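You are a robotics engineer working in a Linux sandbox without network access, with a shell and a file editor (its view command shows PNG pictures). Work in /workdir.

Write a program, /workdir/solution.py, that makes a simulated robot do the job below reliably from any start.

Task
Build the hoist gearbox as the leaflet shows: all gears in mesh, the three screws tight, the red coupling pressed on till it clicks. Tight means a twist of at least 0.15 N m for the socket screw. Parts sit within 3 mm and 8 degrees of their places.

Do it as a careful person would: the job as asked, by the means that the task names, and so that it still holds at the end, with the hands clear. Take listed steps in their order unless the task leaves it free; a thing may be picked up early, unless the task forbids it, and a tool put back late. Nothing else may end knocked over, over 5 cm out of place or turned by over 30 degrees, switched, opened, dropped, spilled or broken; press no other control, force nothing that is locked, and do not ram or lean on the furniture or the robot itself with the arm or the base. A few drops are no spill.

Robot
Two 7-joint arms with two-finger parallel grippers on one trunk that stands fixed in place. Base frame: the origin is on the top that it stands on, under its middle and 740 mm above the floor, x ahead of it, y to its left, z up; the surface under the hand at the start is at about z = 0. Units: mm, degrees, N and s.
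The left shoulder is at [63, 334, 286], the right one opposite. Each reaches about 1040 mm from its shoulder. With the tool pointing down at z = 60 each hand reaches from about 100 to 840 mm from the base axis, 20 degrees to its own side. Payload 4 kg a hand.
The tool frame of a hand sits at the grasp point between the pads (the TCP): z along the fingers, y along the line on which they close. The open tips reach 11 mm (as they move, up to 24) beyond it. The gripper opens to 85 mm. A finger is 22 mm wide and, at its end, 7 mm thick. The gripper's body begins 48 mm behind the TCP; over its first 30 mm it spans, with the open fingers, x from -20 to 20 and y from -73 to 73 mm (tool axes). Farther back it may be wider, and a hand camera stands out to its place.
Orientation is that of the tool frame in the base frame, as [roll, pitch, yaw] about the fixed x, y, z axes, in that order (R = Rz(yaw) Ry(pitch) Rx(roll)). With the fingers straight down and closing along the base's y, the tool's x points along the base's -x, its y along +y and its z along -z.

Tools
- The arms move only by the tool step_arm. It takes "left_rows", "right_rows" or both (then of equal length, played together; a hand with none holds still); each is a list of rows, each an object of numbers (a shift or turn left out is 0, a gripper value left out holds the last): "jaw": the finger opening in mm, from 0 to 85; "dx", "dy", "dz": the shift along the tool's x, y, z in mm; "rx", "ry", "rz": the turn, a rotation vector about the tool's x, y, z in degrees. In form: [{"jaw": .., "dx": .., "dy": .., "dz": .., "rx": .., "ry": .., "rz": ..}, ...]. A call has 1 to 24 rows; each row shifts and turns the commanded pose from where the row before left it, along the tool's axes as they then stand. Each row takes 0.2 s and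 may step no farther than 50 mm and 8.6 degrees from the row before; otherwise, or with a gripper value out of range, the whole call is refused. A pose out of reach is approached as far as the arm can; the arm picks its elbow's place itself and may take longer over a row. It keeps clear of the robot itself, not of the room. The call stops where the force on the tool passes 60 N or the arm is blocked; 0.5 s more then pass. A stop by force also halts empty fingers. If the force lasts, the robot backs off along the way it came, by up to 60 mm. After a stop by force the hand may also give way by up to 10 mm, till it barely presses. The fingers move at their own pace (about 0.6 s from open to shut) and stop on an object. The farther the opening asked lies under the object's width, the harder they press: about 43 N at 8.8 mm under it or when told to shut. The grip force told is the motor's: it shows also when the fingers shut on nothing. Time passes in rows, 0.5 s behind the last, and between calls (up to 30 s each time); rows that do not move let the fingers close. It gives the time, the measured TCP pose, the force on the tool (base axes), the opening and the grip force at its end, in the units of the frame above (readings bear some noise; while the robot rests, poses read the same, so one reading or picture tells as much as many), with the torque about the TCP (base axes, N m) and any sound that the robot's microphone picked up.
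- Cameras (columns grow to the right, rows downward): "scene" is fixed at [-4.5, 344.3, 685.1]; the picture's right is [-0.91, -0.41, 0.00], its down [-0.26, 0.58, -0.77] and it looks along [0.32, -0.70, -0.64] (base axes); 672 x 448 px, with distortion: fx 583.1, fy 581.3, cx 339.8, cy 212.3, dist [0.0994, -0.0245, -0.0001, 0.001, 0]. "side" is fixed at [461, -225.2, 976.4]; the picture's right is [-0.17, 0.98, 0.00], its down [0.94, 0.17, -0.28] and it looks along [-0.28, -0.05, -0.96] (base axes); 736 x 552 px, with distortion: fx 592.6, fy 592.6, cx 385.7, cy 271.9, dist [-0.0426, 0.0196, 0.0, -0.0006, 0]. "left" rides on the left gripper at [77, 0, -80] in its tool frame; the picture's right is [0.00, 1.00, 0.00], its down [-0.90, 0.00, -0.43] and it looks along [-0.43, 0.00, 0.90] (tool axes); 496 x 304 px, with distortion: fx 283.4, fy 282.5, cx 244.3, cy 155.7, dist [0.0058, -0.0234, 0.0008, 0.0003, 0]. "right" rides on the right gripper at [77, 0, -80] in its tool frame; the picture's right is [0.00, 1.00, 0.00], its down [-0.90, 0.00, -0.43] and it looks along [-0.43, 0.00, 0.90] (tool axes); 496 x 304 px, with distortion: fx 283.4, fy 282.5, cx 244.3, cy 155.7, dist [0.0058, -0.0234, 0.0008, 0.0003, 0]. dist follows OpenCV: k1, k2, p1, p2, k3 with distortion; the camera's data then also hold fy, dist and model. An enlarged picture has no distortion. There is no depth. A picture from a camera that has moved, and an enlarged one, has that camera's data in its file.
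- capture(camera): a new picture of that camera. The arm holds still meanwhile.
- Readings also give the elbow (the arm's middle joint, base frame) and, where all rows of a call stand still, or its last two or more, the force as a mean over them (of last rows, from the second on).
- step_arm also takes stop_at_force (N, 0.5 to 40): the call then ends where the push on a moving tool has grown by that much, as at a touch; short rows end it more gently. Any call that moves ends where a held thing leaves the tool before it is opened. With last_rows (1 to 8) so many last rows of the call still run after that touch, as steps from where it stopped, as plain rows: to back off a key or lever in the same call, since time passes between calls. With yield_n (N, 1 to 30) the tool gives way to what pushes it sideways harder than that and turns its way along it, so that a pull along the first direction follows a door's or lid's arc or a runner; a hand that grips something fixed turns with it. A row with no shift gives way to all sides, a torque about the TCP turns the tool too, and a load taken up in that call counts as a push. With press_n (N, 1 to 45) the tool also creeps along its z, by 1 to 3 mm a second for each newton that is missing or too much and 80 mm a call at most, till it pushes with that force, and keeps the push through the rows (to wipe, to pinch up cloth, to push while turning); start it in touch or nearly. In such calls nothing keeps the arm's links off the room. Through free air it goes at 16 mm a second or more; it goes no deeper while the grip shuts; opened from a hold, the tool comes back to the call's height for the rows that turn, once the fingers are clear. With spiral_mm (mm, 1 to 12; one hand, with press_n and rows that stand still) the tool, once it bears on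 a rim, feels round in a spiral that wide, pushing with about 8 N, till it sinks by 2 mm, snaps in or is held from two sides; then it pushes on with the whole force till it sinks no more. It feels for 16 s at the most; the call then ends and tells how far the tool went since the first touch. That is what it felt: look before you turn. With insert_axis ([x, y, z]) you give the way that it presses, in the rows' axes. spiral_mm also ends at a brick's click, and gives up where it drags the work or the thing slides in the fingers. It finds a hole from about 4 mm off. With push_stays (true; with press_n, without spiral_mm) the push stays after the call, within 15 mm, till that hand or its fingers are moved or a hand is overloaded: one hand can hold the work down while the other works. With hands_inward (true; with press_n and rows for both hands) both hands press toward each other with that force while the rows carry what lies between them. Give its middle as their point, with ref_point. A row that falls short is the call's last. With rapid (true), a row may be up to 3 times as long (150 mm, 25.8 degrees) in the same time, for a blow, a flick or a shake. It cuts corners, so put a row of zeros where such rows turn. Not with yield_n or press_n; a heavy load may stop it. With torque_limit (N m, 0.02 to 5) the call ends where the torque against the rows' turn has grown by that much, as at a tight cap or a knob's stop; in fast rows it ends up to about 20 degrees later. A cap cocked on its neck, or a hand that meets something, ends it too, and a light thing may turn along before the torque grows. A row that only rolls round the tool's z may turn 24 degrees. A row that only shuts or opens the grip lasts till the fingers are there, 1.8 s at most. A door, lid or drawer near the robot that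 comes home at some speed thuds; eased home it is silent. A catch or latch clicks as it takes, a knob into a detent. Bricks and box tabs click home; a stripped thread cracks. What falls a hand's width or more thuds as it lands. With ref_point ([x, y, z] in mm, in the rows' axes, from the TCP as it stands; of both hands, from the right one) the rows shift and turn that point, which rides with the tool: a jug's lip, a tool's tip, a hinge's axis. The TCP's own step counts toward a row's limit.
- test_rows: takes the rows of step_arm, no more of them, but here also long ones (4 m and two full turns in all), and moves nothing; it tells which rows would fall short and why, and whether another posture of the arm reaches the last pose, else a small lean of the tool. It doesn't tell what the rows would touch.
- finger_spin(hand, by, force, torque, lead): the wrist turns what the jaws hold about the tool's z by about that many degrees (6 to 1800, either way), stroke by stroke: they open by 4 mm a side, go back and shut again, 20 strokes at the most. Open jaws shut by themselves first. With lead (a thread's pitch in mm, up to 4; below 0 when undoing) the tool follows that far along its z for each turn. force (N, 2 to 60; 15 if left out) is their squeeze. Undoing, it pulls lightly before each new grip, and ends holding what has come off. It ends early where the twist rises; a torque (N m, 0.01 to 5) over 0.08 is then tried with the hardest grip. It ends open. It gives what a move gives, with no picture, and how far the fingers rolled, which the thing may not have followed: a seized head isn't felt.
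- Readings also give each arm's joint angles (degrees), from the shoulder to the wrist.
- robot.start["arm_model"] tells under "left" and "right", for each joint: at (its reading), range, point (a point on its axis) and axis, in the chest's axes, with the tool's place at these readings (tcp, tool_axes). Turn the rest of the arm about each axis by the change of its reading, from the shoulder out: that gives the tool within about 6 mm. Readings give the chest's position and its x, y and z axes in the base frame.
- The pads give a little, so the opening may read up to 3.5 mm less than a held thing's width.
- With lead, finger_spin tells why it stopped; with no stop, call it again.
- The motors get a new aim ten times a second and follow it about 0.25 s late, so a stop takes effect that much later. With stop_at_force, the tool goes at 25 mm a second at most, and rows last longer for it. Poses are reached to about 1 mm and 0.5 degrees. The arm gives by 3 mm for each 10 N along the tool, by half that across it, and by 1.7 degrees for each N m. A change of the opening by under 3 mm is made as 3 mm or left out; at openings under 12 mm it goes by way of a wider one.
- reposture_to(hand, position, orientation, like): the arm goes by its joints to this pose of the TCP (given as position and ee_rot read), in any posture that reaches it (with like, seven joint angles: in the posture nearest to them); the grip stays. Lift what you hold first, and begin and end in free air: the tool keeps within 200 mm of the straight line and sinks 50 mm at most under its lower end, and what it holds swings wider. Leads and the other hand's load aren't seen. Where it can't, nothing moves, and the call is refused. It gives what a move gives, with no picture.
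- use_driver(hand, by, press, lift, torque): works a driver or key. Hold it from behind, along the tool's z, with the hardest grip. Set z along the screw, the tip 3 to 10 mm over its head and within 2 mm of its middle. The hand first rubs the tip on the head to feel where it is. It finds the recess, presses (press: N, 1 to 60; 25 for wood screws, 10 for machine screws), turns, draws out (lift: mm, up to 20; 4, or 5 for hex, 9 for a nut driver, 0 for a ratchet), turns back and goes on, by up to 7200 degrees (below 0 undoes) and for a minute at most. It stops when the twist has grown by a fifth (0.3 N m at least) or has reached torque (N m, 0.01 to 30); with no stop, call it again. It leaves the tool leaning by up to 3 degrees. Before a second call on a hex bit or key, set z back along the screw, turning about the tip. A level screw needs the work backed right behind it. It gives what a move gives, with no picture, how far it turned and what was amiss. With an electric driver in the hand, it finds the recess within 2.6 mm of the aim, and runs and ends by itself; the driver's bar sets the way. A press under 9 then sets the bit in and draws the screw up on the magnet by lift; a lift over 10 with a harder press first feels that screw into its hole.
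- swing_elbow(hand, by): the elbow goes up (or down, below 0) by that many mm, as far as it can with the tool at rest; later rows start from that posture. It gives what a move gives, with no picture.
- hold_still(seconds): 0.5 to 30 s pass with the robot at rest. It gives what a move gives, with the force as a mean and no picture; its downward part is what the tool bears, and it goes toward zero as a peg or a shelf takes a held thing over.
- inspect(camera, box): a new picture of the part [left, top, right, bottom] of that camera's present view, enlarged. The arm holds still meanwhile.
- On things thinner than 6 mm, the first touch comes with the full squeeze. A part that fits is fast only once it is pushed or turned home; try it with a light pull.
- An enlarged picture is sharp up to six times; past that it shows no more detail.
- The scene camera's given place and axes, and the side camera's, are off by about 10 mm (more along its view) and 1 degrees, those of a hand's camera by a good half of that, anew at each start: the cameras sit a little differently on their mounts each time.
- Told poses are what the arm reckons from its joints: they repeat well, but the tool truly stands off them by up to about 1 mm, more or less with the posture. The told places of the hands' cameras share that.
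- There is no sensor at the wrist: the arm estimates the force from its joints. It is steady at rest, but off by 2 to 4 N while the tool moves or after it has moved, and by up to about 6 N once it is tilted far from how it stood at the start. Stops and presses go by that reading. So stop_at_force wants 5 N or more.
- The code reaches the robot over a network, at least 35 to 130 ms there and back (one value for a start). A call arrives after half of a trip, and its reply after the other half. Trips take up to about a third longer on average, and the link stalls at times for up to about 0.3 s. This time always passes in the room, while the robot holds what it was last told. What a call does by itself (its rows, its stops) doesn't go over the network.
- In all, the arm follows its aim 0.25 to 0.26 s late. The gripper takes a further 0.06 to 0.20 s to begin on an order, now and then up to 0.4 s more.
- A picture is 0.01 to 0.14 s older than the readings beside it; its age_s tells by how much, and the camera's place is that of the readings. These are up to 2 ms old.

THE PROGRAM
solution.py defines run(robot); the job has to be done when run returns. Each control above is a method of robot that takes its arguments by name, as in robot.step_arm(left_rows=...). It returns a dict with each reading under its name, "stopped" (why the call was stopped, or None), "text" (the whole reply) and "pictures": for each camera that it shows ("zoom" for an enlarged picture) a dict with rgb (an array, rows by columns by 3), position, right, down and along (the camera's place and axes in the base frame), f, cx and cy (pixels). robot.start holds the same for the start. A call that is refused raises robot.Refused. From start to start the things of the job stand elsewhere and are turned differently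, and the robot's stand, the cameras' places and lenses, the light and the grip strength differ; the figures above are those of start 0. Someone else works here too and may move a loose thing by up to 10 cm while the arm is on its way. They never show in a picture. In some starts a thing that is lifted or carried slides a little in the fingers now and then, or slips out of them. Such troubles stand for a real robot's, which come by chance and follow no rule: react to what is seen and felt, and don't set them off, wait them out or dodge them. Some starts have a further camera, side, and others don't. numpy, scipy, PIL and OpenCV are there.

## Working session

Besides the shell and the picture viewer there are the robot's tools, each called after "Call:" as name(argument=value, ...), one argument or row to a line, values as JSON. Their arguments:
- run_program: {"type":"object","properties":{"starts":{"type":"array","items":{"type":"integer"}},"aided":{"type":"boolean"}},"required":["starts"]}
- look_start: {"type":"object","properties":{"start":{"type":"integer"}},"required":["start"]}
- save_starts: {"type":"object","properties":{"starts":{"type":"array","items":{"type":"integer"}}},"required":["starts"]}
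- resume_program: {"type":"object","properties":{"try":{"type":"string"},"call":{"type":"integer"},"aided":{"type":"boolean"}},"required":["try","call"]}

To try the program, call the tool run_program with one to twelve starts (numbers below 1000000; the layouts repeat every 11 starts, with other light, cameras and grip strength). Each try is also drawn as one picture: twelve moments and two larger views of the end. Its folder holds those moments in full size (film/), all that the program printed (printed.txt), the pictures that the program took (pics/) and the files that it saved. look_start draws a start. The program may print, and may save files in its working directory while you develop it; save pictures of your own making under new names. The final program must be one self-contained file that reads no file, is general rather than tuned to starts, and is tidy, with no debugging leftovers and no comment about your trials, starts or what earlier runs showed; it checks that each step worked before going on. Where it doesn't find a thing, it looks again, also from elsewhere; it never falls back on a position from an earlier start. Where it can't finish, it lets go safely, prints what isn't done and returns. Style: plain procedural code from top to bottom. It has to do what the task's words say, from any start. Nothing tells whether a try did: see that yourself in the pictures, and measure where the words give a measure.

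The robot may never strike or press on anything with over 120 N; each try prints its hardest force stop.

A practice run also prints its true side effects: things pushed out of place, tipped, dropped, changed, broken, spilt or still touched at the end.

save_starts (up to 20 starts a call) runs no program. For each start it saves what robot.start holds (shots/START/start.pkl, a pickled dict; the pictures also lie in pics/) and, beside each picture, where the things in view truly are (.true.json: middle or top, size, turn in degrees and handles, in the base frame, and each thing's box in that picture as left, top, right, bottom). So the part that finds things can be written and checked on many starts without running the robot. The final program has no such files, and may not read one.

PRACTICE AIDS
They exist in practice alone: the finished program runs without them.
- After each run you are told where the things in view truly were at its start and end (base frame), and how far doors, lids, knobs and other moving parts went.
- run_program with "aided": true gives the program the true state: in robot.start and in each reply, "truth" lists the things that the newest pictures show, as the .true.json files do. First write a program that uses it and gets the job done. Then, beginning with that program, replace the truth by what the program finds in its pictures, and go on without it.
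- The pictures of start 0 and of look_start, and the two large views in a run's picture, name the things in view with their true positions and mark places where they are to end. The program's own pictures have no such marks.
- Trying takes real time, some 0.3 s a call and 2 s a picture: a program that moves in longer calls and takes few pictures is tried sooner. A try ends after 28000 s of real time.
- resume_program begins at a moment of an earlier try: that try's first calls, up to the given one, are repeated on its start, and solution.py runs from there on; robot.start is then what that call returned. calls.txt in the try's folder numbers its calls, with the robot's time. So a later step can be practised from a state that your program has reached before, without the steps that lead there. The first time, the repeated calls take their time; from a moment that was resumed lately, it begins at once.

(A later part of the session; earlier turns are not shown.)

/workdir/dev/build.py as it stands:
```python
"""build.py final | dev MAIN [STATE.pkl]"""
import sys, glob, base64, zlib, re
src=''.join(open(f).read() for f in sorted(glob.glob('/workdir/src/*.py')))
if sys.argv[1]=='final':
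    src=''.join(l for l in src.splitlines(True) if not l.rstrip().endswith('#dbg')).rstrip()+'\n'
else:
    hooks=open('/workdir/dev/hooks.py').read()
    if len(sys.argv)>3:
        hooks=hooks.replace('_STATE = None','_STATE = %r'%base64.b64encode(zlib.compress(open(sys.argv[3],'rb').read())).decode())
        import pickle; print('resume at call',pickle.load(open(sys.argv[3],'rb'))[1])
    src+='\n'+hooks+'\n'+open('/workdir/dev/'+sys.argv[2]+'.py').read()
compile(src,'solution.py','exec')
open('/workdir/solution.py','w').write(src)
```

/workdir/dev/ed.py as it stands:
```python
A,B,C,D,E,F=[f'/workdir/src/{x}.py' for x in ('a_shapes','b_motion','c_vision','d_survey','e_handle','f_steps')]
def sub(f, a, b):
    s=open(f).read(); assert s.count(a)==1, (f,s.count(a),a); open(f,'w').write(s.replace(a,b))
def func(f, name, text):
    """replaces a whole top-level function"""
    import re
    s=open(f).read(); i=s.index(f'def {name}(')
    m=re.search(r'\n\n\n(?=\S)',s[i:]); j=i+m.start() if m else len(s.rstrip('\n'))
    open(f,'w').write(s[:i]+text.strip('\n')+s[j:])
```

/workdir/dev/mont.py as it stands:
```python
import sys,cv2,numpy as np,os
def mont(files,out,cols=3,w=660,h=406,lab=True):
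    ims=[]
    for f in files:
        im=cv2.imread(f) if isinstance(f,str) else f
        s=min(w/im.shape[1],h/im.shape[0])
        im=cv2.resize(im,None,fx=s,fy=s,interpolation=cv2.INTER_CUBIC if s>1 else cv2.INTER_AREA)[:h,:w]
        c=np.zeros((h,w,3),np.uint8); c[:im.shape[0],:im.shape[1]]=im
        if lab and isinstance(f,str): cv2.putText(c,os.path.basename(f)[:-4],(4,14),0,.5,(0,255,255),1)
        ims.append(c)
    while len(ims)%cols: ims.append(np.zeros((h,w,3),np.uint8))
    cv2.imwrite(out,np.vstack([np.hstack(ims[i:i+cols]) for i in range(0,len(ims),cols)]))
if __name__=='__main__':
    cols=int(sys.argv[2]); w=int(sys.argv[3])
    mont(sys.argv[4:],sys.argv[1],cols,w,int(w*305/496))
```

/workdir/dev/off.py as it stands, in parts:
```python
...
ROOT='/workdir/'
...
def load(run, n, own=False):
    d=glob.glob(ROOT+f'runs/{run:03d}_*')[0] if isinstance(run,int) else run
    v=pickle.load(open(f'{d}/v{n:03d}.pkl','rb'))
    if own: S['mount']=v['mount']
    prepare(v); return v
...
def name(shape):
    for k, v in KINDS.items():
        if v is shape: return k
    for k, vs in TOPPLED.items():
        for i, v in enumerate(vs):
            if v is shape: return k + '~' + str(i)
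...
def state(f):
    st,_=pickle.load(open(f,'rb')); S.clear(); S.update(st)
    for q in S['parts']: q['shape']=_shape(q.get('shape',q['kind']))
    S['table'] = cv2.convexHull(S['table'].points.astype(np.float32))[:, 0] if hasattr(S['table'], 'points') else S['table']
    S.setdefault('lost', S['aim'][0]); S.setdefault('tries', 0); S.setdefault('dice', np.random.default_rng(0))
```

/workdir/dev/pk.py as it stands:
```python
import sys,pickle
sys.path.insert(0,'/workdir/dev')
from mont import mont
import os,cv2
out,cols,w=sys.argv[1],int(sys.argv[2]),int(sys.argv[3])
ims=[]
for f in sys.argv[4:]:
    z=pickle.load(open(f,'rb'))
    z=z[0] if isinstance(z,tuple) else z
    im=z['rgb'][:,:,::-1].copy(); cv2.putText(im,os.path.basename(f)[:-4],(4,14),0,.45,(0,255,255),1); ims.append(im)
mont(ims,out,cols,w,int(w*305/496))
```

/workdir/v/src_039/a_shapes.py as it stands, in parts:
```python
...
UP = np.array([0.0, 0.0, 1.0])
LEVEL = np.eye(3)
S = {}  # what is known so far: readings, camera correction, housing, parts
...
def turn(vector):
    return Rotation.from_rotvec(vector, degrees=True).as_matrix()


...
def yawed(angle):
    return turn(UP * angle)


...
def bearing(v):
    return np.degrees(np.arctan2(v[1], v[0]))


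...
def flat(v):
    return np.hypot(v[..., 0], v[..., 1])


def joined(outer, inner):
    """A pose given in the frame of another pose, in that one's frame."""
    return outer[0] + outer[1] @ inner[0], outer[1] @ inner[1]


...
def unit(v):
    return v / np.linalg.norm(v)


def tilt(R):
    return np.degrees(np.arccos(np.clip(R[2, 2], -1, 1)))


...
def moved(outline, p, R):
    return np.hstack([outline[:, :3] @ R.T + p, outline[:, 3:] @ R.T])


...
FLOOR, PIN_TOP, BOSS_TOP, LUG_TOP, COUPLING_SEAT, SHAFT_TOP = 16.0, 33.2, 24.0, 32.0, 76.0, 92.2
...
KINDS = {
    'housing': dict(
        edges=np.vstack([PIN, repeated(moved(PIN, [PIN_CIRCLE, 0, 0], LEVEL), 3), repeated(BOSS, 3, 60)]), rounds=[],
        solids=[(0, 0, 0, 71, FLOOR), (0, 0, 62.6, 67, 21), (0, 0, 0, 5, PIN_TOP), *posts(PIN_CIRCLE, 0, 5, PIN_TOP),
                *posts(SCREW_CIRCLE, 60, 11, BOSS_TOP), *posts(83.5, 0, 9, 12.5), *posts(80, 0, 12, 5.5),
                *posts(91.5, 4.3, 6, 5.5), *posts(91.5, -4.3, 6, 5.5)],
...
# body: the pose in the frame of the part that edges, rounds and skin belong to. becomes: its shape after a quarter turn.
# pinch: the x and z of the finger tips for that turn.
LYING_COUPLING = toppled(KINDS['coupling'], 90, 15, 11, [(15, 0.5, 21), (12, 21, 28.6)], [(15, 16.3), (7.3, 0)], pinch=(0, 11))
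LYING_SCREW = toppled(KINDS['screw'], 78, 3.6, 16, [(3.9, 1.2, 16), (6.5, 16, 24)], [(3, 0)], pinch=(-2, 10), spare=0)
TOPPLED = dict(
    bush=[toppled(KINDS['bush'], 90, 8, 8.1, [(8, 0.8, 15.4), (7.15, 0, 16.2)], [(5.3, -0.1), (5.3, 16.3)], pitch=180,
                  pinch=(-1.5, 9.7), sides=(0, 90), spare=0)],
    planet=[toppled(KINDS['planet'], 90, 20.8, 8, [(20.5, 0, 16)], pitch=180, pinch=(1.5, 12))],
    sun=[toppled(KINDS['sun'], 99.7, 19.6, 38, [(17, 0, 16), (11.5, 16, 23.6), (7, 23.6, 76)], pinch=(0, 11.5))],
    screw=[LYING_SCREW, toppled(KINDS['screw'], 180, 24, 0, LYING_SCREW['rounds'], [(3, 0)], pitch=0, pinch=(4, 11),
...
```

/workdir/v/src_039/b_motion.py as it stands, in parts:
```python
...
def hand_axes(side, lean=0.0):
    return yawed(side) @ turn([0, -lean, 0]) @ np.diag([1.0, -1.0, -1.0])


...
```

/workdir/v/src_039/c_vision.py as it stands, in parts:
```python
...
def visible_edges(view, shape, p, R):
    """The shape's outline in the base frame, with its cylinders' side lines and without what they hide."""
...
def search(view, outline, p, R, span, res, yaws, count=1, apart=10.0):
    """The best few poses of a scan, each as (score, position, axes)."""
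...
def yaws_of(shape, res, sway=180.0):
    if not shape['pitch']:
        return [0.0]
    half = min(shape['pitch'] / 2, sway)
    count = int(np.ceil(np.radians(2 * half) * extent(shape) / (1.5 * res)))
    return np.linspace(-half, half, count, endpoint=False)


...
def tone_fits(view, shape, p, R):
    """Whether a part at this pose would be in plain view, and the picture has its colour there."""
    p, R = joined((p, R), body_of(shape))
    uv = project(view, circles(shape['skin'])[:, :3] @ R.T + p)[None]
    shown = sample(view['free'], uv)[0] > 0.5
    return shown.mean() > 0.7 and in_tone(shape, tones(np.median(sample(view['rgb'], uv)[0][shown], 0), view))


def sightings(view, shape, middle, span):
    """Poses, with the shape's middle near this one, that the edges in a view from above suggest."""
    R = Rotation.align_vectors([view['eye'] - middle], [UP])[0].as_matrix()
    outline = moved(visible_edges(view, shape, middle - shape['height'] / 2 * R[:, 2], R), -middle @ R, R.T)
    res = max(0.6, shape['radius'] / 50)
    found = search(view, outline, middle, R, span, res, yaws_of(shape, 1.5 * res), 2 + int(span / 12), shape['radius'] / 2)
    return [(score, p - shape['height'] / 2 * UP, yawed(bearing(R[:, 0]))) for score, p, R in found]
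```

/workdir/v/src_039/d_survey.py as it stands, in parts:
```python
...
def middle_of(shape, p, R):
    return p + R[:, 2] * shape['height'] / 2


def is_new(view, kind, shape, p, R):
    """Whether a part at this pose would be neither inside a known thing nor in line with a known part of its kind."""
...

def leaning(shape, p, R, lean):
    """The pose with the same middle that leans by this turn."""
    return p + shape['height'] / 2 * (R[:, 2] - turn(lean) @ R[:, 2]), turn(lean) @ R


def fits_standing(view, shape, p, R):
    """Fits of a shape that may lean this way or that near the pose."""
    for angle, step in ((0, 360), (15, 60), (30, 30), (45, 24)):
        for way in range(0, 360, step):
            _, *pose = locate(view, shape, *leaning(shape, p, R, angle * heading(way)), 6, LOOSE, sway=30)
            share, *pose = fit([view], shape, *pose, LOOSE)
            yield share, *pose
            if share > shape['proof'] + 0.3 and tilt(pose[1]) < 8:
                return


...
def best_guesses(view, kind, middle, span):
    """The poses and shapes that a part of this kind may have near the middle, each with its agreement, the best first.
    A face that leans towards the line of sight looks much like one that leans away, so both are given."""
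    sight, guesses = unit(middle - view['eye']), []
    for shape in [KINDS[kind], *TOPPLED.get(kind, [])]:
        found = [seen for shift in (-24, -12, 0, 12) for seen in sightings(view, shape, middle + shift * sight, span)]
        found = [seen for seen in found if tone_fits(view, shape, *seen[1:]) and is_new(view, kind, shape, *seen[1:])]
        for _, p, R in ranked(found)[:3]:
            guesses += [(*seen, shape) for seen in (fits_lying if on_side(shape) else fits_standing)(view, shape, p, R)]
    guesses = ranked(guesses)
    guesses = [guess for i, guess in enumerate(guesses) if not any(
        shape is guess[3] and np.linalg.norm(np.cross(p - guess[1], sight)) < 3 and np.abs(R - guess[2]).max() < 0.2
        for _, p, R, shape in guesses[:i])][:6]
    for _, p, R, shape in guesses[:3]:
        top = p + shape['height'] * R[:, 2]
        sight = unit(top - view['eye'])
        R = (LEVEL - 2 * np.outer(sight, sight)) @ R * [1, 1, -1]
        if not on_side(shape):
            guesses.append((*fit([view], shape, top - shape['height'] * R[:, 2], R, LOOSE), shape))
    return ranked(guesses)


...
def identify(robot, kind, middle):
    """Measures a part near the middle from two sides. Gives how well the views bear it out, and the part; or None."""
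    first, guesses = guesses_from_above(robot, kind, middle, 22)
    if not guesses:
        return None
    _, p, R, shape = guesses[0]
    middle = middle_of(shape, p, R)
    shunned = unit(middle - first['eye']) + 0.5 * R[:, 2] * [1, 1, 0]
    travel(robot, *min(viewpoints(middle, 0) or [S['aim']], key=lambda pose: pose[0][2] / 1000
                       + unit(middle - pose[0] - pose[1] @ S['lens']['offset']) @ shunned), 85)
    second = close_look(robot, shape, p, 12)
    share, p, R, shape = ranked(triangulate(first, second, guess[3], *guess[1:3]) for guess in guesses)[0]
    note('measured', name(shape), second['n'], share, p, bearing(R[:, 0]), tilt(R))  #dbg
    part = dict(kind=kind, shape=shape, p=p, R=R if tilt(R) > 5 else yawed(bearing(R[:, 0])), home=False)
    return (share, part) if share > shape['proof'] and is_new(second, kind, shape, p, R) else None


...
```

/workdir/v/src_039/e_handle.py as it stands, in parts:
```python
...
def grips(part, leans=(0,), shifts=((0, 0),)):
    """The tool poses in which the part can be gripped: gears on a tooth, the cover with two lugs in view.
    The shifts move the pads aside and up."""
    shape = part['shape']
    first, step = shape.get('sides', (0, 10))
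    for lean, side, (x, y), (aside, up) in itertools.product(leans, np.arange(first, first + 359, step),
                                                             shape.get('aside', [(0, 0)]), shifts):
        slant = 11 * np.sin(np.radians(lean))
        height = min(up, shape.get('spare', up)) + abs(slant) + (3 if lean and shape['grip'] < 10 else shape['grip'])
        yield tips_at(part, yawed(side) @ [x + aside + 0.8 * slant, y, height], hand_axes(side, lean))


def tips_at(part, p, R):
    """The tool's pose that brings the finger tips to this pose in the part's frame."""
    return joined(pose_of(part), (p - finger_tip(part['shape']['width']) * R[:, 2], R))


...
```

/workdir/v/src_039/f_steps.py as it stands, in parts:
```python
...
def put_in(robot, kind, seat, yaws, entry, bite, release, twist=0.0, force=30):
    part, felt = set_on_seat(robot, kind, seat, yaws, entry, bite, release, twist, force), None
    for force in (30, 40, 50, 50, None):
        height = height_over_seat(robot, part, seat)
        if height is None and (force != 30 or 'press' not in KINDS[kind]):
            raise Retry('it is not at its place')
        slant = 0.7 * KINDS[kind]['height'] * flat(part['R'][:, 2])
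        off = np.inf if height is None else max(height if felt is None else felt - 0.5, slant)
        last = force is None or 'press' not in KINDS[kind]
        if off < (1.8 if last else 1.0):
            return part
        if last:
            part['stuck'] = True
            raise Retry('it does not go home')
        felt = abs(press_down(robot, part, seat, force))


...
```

```bash
cd /workdir && for s in 10 21; do grep -E "identify sun" runs/039_start$s/log.txt | cut -c1-150 | head -7; done; python3 dev/pk.py v/m.png 3 600 runs/039_start10/v{158,281}.pkl runs/039_start21/v107.pkl
```

```text
[526 t914] identify sun 156 [254.84 -90.1   28.  ] [('sun', 0.5, 17), ('sun', 0.42, 15), ('sun~0', 0.42, 27), ('sun~0', 0.41, 30)]
[528 t945] identify sun 157 [ 240.84 -115.86   48.73] [('sun', 0.4, 36), ('sun', 0.36, 16), ('sun', 0.35, 29), ('sun', 0.33, 48)]
[532 t985] identify sun 159 [271.24 -22.54  30.07] [('sun~0', 0.54, 34), ('sun~0', 0.41, 31), ('sun~0', 0.39, 31), ('sun~0', 0.35, 20)]
[540 t1032] identify sun 161 [250.15 -34.14  33.86] [('sun~0', 0.45, 27), ('sun~0', 0.4, 2), ('sun~0', 0.4, 0), ('sun~0', 0.39, 18)]
[544 t1071] identify sun 163 [ 316.17 -606.78   10.  ] [('sun~0', 0.36, 31), ('sun~0', 0.35, 14), ('sun~0', 0.34, 1), ('sun~0', 0.31, 15)]
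[549 t1109] identify sun 165 [ 467.4  -602.02   10.  ] [('sun~0', 0.36, 13), ('sun~0', 0.32, 9), ('sun~0', 0.3, 15), ('sun~0', 0.3, 14)]
[576 t1191] identify sun 176 [254.84 -90.1   28.  ] [('sun', 0.46, 14), ('sun~0', 0.46, 28), ('sun~0', 0.44, 30), ('sun~0', 0.43, 33)]
[411 t685] identify sun 107 [254.94 -89.63  28.  ] [('sun~0', 0.47, 31), ('sun~0', 0.46, 29), ('sun~0', 0.46, 28), ('sun', 0.4, 30)]
[413 t716] identify sun 108 [274.74 -20.76  18.15] [('sun~0', 0.5, 1), ('sun~0', 0.44, 34), ('sun~0', 0.4, 1), ('sun~0', 0.31, 3)]
[417 t744] identify sun 110 [241.41 -21.85  27.19] [('sun', 0.45, 15), ('sun~0', 0.41, 2), ('sun~0', 0.4, 25), ('sun~0', 0.38, 3)]
[421 t774] identify sun 112 [245.32 -94.93  53.52] [('sun', 0.36, 20), ('sun', 0.35, 46), ('sun', 0.34, 14), ('sun', 0.31, 2)]
[448 t850] identify sun 123 [254.94 -89.63  28.  ] [('sun~0', 0.47, 30), ('sun~0', 0.45, 29), ('sun~0', 0.43, 33), ('sun~0', 0.41, 33)]
[450 t881] identify sun 124 [ 241.11 -110.2    51.25] [('sun', 0.36, 46), ('sun~0', 0.34, 31), ('sun~0', 0.32, 16), ('sun', 0.3, 2)]
[492 t979] identify sun 144 [254.94 -89.63  28.  ] [('sun~0', 0.58, 33), ('sun~0', 0.45, 17), ('sun', 0.45, 45), ('sun', 0.42, 45)]
```

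View /workdir/v/m.png

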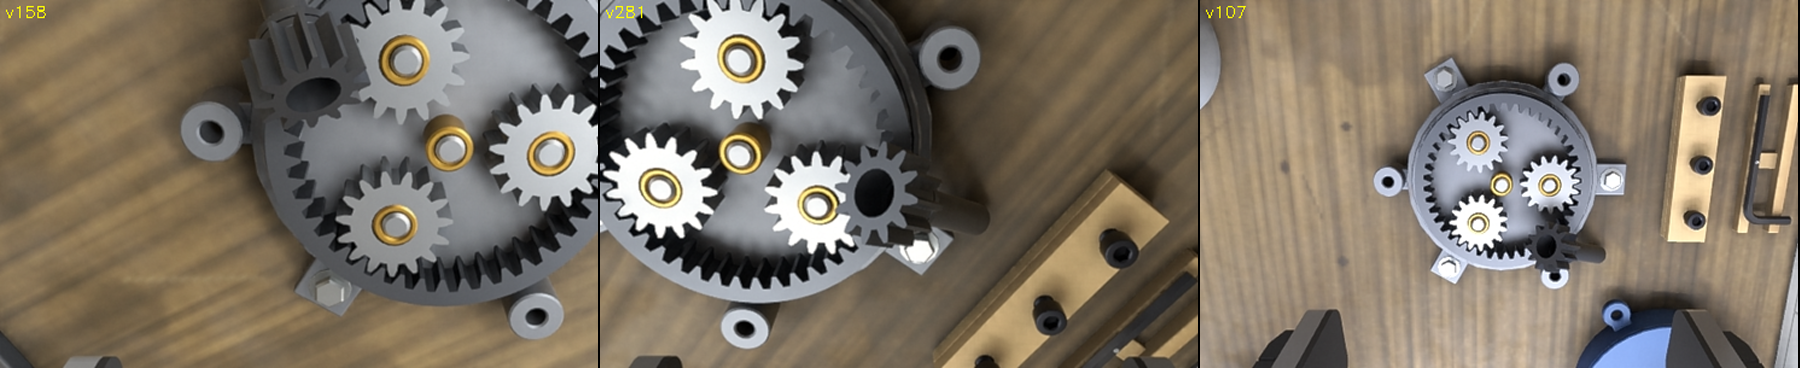

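```bash
cd /workdir && cat > /tmp/e8.py <<'EOF'
import sys; sys.path.insert(0,'/workdir/dev')
from ed import *
s=open(D).read(); i=s.index('def leaning('); j=s.index('def fits_standing('); lean=s[i:j]; open(D,'w').write(s[:i]+s[j:])
func(C,'sightings',lean+'''def sightings(view, shape, middle, span, lean):
    """Poses, with the shape's middle near this one and its x dipping by lean, that a view from above suggests."""
    R, res = Rotation.align_vectors([view['eye'] - middle], [UP])[0].as_matrix(), max(0.6, shape['radius'] / 42)
    stance = leaning(shape, -shape['height'] / 2 * UP, LEVEL, [0, lean, 0])
    outline = moved(visible_edges(view, shape, *joined((middle, R), stance)), -middle @ R, R.T)
    found = search(view, outline, middle, R, span, res, yaws_of(shape, 1.5 * res), 2 + int(span / 12), shape['radius'] / 2)
    return [(score, *joined((p, yawed(bearing(R[:, 0]))), stance)) for score, p, R in found]
''')
sub(D,"""    for shape in [KINDS[kind], *TOPPLED.get(kind, [])]:
        found = [seen for shift in (-24, -12, 0, 12) for seen in sightings(view, shape, middle + shift * sight, span)]
""","""    shapes = [KINDS[kind], *TOPPLED.get(kind, [])]
    for shape, lean in [(shape, lean) for shape in shapes for lean in shape.get('dips', [0])]:
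        found = [seen for shift in (-24, -12, 0, 12) for seen in sightings(view, shape, middle + shift * sight, span, lean)]
""")
sub(A,"""[(17, 0, 16), (11.5, 16, 23.6), (7, 23.6, 76)], pinch=(0, 11.5))],""","""[(17, 0, 16), (11.5, 16, 23.6), (7, 23.6, 76)], [(8.15, 0)],
                 pinch=(0, 11.5), dips=(0, 25, 50), backward=0.2)],""")
sub(A,"""# pinch: the x and z of the finger tips for that turn.
""","""# pinch: the x and z of the finger tips for that turn. dips: how it may slope when one end rests on something.
# backward: the sine of the greatest lean of the hand towards its foot.
""")
sub(E,"""        yield tips_at(part, yawed(side) @ [x + aside + 0.8 * slant, y, height], hand_axes(side, lean))
""","""        if hand_axes(side, lean)[0, 2] < shape.get('backward', 1):
            yield tips_at(part, yawed(side) @ [x + aside + 0.8 * slant, y, height], hand_axes(side, lean))
""")
sub(F,"""        if off < (1.8 if last else 1.0):
""","""        if off < (1.8 if last else 1.0) and (release == FLOOR or felt is not None):
""")
EOF
python3 /tmp/e8.py; cd dev; cat > y14.py <<'EOF'
from off import *
for st,n,true in ((10,156,[325,-65,31]),(10,176,[325,-65,31]),(21,107,[309,-139,31]),(21,144,[309,-139,31]))[int(sys.argv[1])::2]:
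    d=ROOT+f'runs/039_start{st}'
    state(sorted(glob.glob(d+'/state_*.pkl'))[0]); a=load(d,n,True); t=time.time()
    S['parts']=[dict(q,shape=TOPPLED[q['shape'][:-2]][int(q['shape'][-1])] if '~' in q['shape'] else KINDS[q['shape']]) for q in a['parts']]
    G=best_guesses(a,'sun',np.array([255,-90,28.]),85)
    print(st,n,round(time.time()-t),[(name(g[3]),round(float(g[0]),2),round(flat(middle_of(g[3],g[1],g[2])-true)),round(tilt(g[2]))) for g in G])
EOF
(timeout 570 python3 y14.py 0 > /tmp/o0.txt 2>&1 & timeout 570 python3 y14.py 1 > /tmp/o1.txt 2>&1; wait); cat /tmp/o0.txt /tmp/o1.txt; grep -A3 "measured sun~0 281" ../runs/039_start10/log.txt | cut -c1-140;  grep -B3 "RETRY it is no longer" ../runs/039_start{10,8,24}/log.txt | cut -c20-160; grep -B14 "RETRY a ring" ../runs/039_start20/log.txt | grep -E "ident|meas" | cut -c1-140
```

```text
10 156 86 [('sun~0', 0.61, 73, 55), ('sun~0', 0.54, 66, 53), ('sun~0', 0.48, 64, 53), ('sun', 0.46, 97, 13), ('sun~0', 0.43, 67, 37), ('sun~0', 0.41, 69, 27)]
21 107 89 [('sun~0', 0.6, 17, 2), ('sun~0', 0.57, 129, 65), ('sun~0', 0.54, 25, 11), ('sun~0', 0.51, 125, 48), ('sun~0', 0.49, 124, 54), ('sun~0', 0.48, 124, 49)]
10 176 86 [('sun~0', 0.64, 70, 54), ('sun~0', 0.47, 67, 49), ('sun~0', 0.47, 65, 56), ('sun~0', 0.47, 78, 52), ('sun~0', 0.46, 64, 53), ('sun', 0.45, 97, 15)]
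21 144 88 [('sun~0', 0.56, 127, 34), ('sun~0', 0.51, 133, 30), ('sun~0', 0.5, 76, 57), ('sun~0', 0.5, 124, 44), ('sun~0', 0.49, 132, 50), ('sun', 0.47, 67, 44)]
[804 t2222] measured sun~0 281 0.53 [314.24 -64.22  23.77] -2.22 35.91
[809 t2242] identify sun 282 [254.06 -88.49  31.25] [('sun', 0.36, 53), ('sun~0', 0.32, 30), ('sun', 0.28, 15), ('sun', 0.28, 17)]
[811 t2269] measured sun 283 0.24 [234.08 -61.28   0.01] -1.50 0.00
[816 t2288] identify sun 284 [240.26 -65.33  46.82] [('sun', 0.4, 45), ('sun~0', 0.34, 16), ('sun~0', 0.34, 27), ('sun~0', 0.33, 14)]
/log.txt-[827 t2367] identify sun 288 [ 316.33 -604.72   10.  ] [('sun~0', 0.39, 12), ('sun~0', 0.36, 16), ('sun~0', 0.35, 30), ('sun~0', 0.3
/log.txt-[829 t2396] measured sun~0 289 0.08 [ 326.72 -590.34    8.8 ] -89.45 8.64
/log.txt-[831 t2406] examine sun~0 290 0.31 [319.67 -62.78  20.38] -18.36 True
/log.txt:[831 t2406] RETRY it is no longer where it was

log.txt-[437 t810] identify sun 120 [272.99 -24.3   19.41] [('sun~0', 0.39, 15), ('sun~0', 0.33, 0), ('sun~0', 0.3, 29), ('sun~0', 0.26, 2)]
log.txt-[439 t825] measured sun~0 121 0.25 [272.55 -30.96  22.21] -175.80 14.43
log.txt-[441 t834] examine sun~0 122 0.43 [ 316.66 -141.92   14.35] 22.99 True
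log.txt:[441 t834] RETRY it is no longer where it was

/log.txt-[238 t377] identify ring 82 [258.66 -90.97  26.39] [('ring', 0.95, 3), ('ring', 0.57, 6), ('ring', 0.56, 12), ('ring', 0.4, 16)]
/log.txt-[240 t386] measured ring 83 0.89 [259.15 -91.15  18.76] -5.49 2.91
/log.txt-[243 t397] examine ring 84 0.39 [262.03 -88.14  18.9 ] -3.39 True
/log.txt:[243 t397] RETRY it is no longer where it was

/log.txt-[291 t472] identify ring 110 [258.02 -90.85  25.48] [('ring', 0.88, 3), ('ring', 0.46, 12), ('ring', 0.42, 12), ('ring', 0.41, 13)]
/log.txt-[293 t481] measured ring 111 0.89 [259.1  -90.99  18.33] 3.05 3.08
/log.txt-[298 t504] examine ring 112 0.45 [257.97 -90.86  18.37] 1.70 True
/log.txt:[298 t504] RETRY it is no longer where it was

/log.txt-[345 t572] identify ring 138 [258.78 -90.72  26.63] [('ring', 0.92, 3), ('ring', 0.44, 28), ('ring', 0.41, 26), ('ring', 0.39, 27)]
/log.txt-[347 t581] measured ring 139 0.90 [259.17 -90.91  18.94] -5.52 3.02
/log.txt-[349 t590] examine ring 140 0.45 [257.64 -90.74  19.03] -6.75 True
/log.txt:[349 t590] RETRY it is no longer where it was

/log.txt-[389 t642] identify ring 165 [258.01 -90.43  26.81] [('ring', 0.86, 3), ('ring', 0.53, 9), ('ring', 0.43, 9), ('ring', 0.41, 14)]
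/log.txt-[391 t650] measured ring 166 0.88 [258.9  -90.72  18.67] 3.06 2.73
/log.txt-[397 t672] examine ring 167 0.45 [257.63 -90.96  18.95] 2.29 True
/log.txt:[397 t672] RETRY it is no longer where it was
[290 t471] identify ring 107 [255.39 -90.26  28.  ] [('ring', 0.4, 19), ('ring', 0.37, 14), ('ring', 0.37, 8), ('ring', 0.34, 17)]
[292 t477] identify ring 108 [255.82 -81.87  46.36] [('ring', 0.36, 24), ('ring', 0.33, 13), ('ring', 0.33, 4), ('ring', 0.31, 19)]
[294 t488] measured ring 109 0.32 [255.93 -89.16   0.77] -0.16 3.43
[296 t499] identify ring 110 [ 181.08 -132.78   10.  ] [('ring', 0.21, 46), ('ring', 0.19, 18), ('ring', 0.19, 44), ('ring', 0.19, 33)]
[298 t510] identify ring 111 [ 308.11 -672.97   10.  ] [('ring', 0.07, 46), ('ring', 0.06, 31), ('ring', 0.06, 16), ('ring', 0.06, 14)]
[317 t544] identify ring 120 [255.39 -90.26  28.  ] [('ring', 0.4, 19), ('ring', 0.4, 2), ('ring', 0.36, 15), ('ring', 0.33, 31)]
[319 t553] identify ring 121 [ 183.88 -147.99   10.  ] [('ring', 0.17, 46), ('ring', 0.16, 14), ('ring', 0.15, 29), ('ring', 0.15, 45)]
[321 t560] identify ring 122 [ 230.98 -592.08   10.  ] [('ring', 0.1, 31), ('ring', 0.1, 46), ('ring', 0.1, 46), ('ring', 0.1, 31)]
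```

```bash
cd /workdir && cp v/src_039/{a_shapes,c_vision,d_survey,e_handle}.py src/ && python3 - <<'EOF'
import sys; sys.path.insert(0,'/workdir/dev')
from ed import *
sub(D,"""    part = dict(kind=kind, shape=shape, p=p, R=R if tilt(R) > 5 else yawed(bearing(R[:, 0])), home=False)
""","""    if tilt(R) < min(5, 60 / shape['radius']):
        R = yawed(bearing(R[:, 0]))
    part = dict(kind=kind, shape=shape, p=p, R=R, home=False)
""")
EOF
grep -A40 "RETRY a ring" runs/039_start20/log.txt | grep -E "ring" | cut -c1-140 | head -8
cd dev; cat > y14.py <<'EOF'
from off import *
d=ROOT+'runs/039_start20'; sh=KINDS['ring']
for n in (107,120):
    state(sorted(glob.glob(d+'/state_*.pkl'))[0]); v=load(d,n,True)
    S['parts']=[dict(q,shape=KINDS[q['shape']]) for q in v['parts']]
    mid=np.array([255.39,-90.26,28.]); sight=unit(mid-v['eye'])
    for s,p,R in ranked(seen for shift in (-24,-12,-6,0,6,12) for seen in sightings(v,sh,mid+shift*sight,85))[:4]: print(n,round(float(s),2),p,tone_fits(v,sh,p,R),is_new(v,'ring',sh,p,R))
    print(np.degrees(np.arccos(-sight[2])))
EOF
python3 y14.py
```

```text
[321 t560] RETRY a ring was not found
[354 t608] identify ring 142 [255.39 -90.26  28.  ] [('ring', 0.37, 12), ('ring', 0.36, 30), ('ring', 0.36, 14), ('ring', 0.35, 14)]
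[356 t614] identify ring 143 [262.96 -86.58  38.1 ] [('ring', 0.33, 16), ('ring', 0.31, 31), ('ring', 0.3, 29), ('ring', 0.29, 3)]
[358 t620] identify ring 144 [ 185.74 -134.82   10.  ] [('ring', 0.21, 45), ('ring', 0.2, 31), ('ring', 0.19, 30), ('ring', 0.19, 46)]
[360 t626] identify ring 145 [ 248.93 -174.4    10.  ] [('ring', 0.19, 33), ('ring', 0.17, 44), ('ring', 0.17, 45), ('ring', 0.17, 16)]
[378 t660] identify ring 154 [255.39 -90.26  28.  ] [('ring', 0.43, 39), ('ring', 0.41, 9), ('ring', 0.37, 29), ('ring', 0.36, 17)]
[380 t666] identify ring 155 [ 238.15 -119.34   28.5 ] [('ring', 0.94, 14), ('ring', 0.42, 13), ('ring', 0.33, 17), ('ring', 0.32, 44)]
[382 t676] measured ring 156 0.92 [ 239.81 -117.53   21.94] -1.35 14.74
107 0.28 [255.56 -83.07  29.82] True True
107 0.26 [256.45 -86.45   6.01] True True
107 0.26 [252.89 -82.92  17.61] True True
107 0.25 [257.78 -82.85  11.4 ] True True
11.079913751345677
120 0.27 [255.57 -81.81  29.55] True True
120 0.26 [251.55 -85.32  11.96] True True
120 0.26 [256.44 -86.5    6.  ] True True
120 0.26 [254.13 -81.7   17.32] True True
11.302191765094362
```

```bash
cd /workdir && python3 dev/build.py dev t_all && grep -n "release == FLOOR" solution.py
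```

```text
1440:        if off < (1.8 if last else 1.0) and (release == FLOOR or felt is not None):
```

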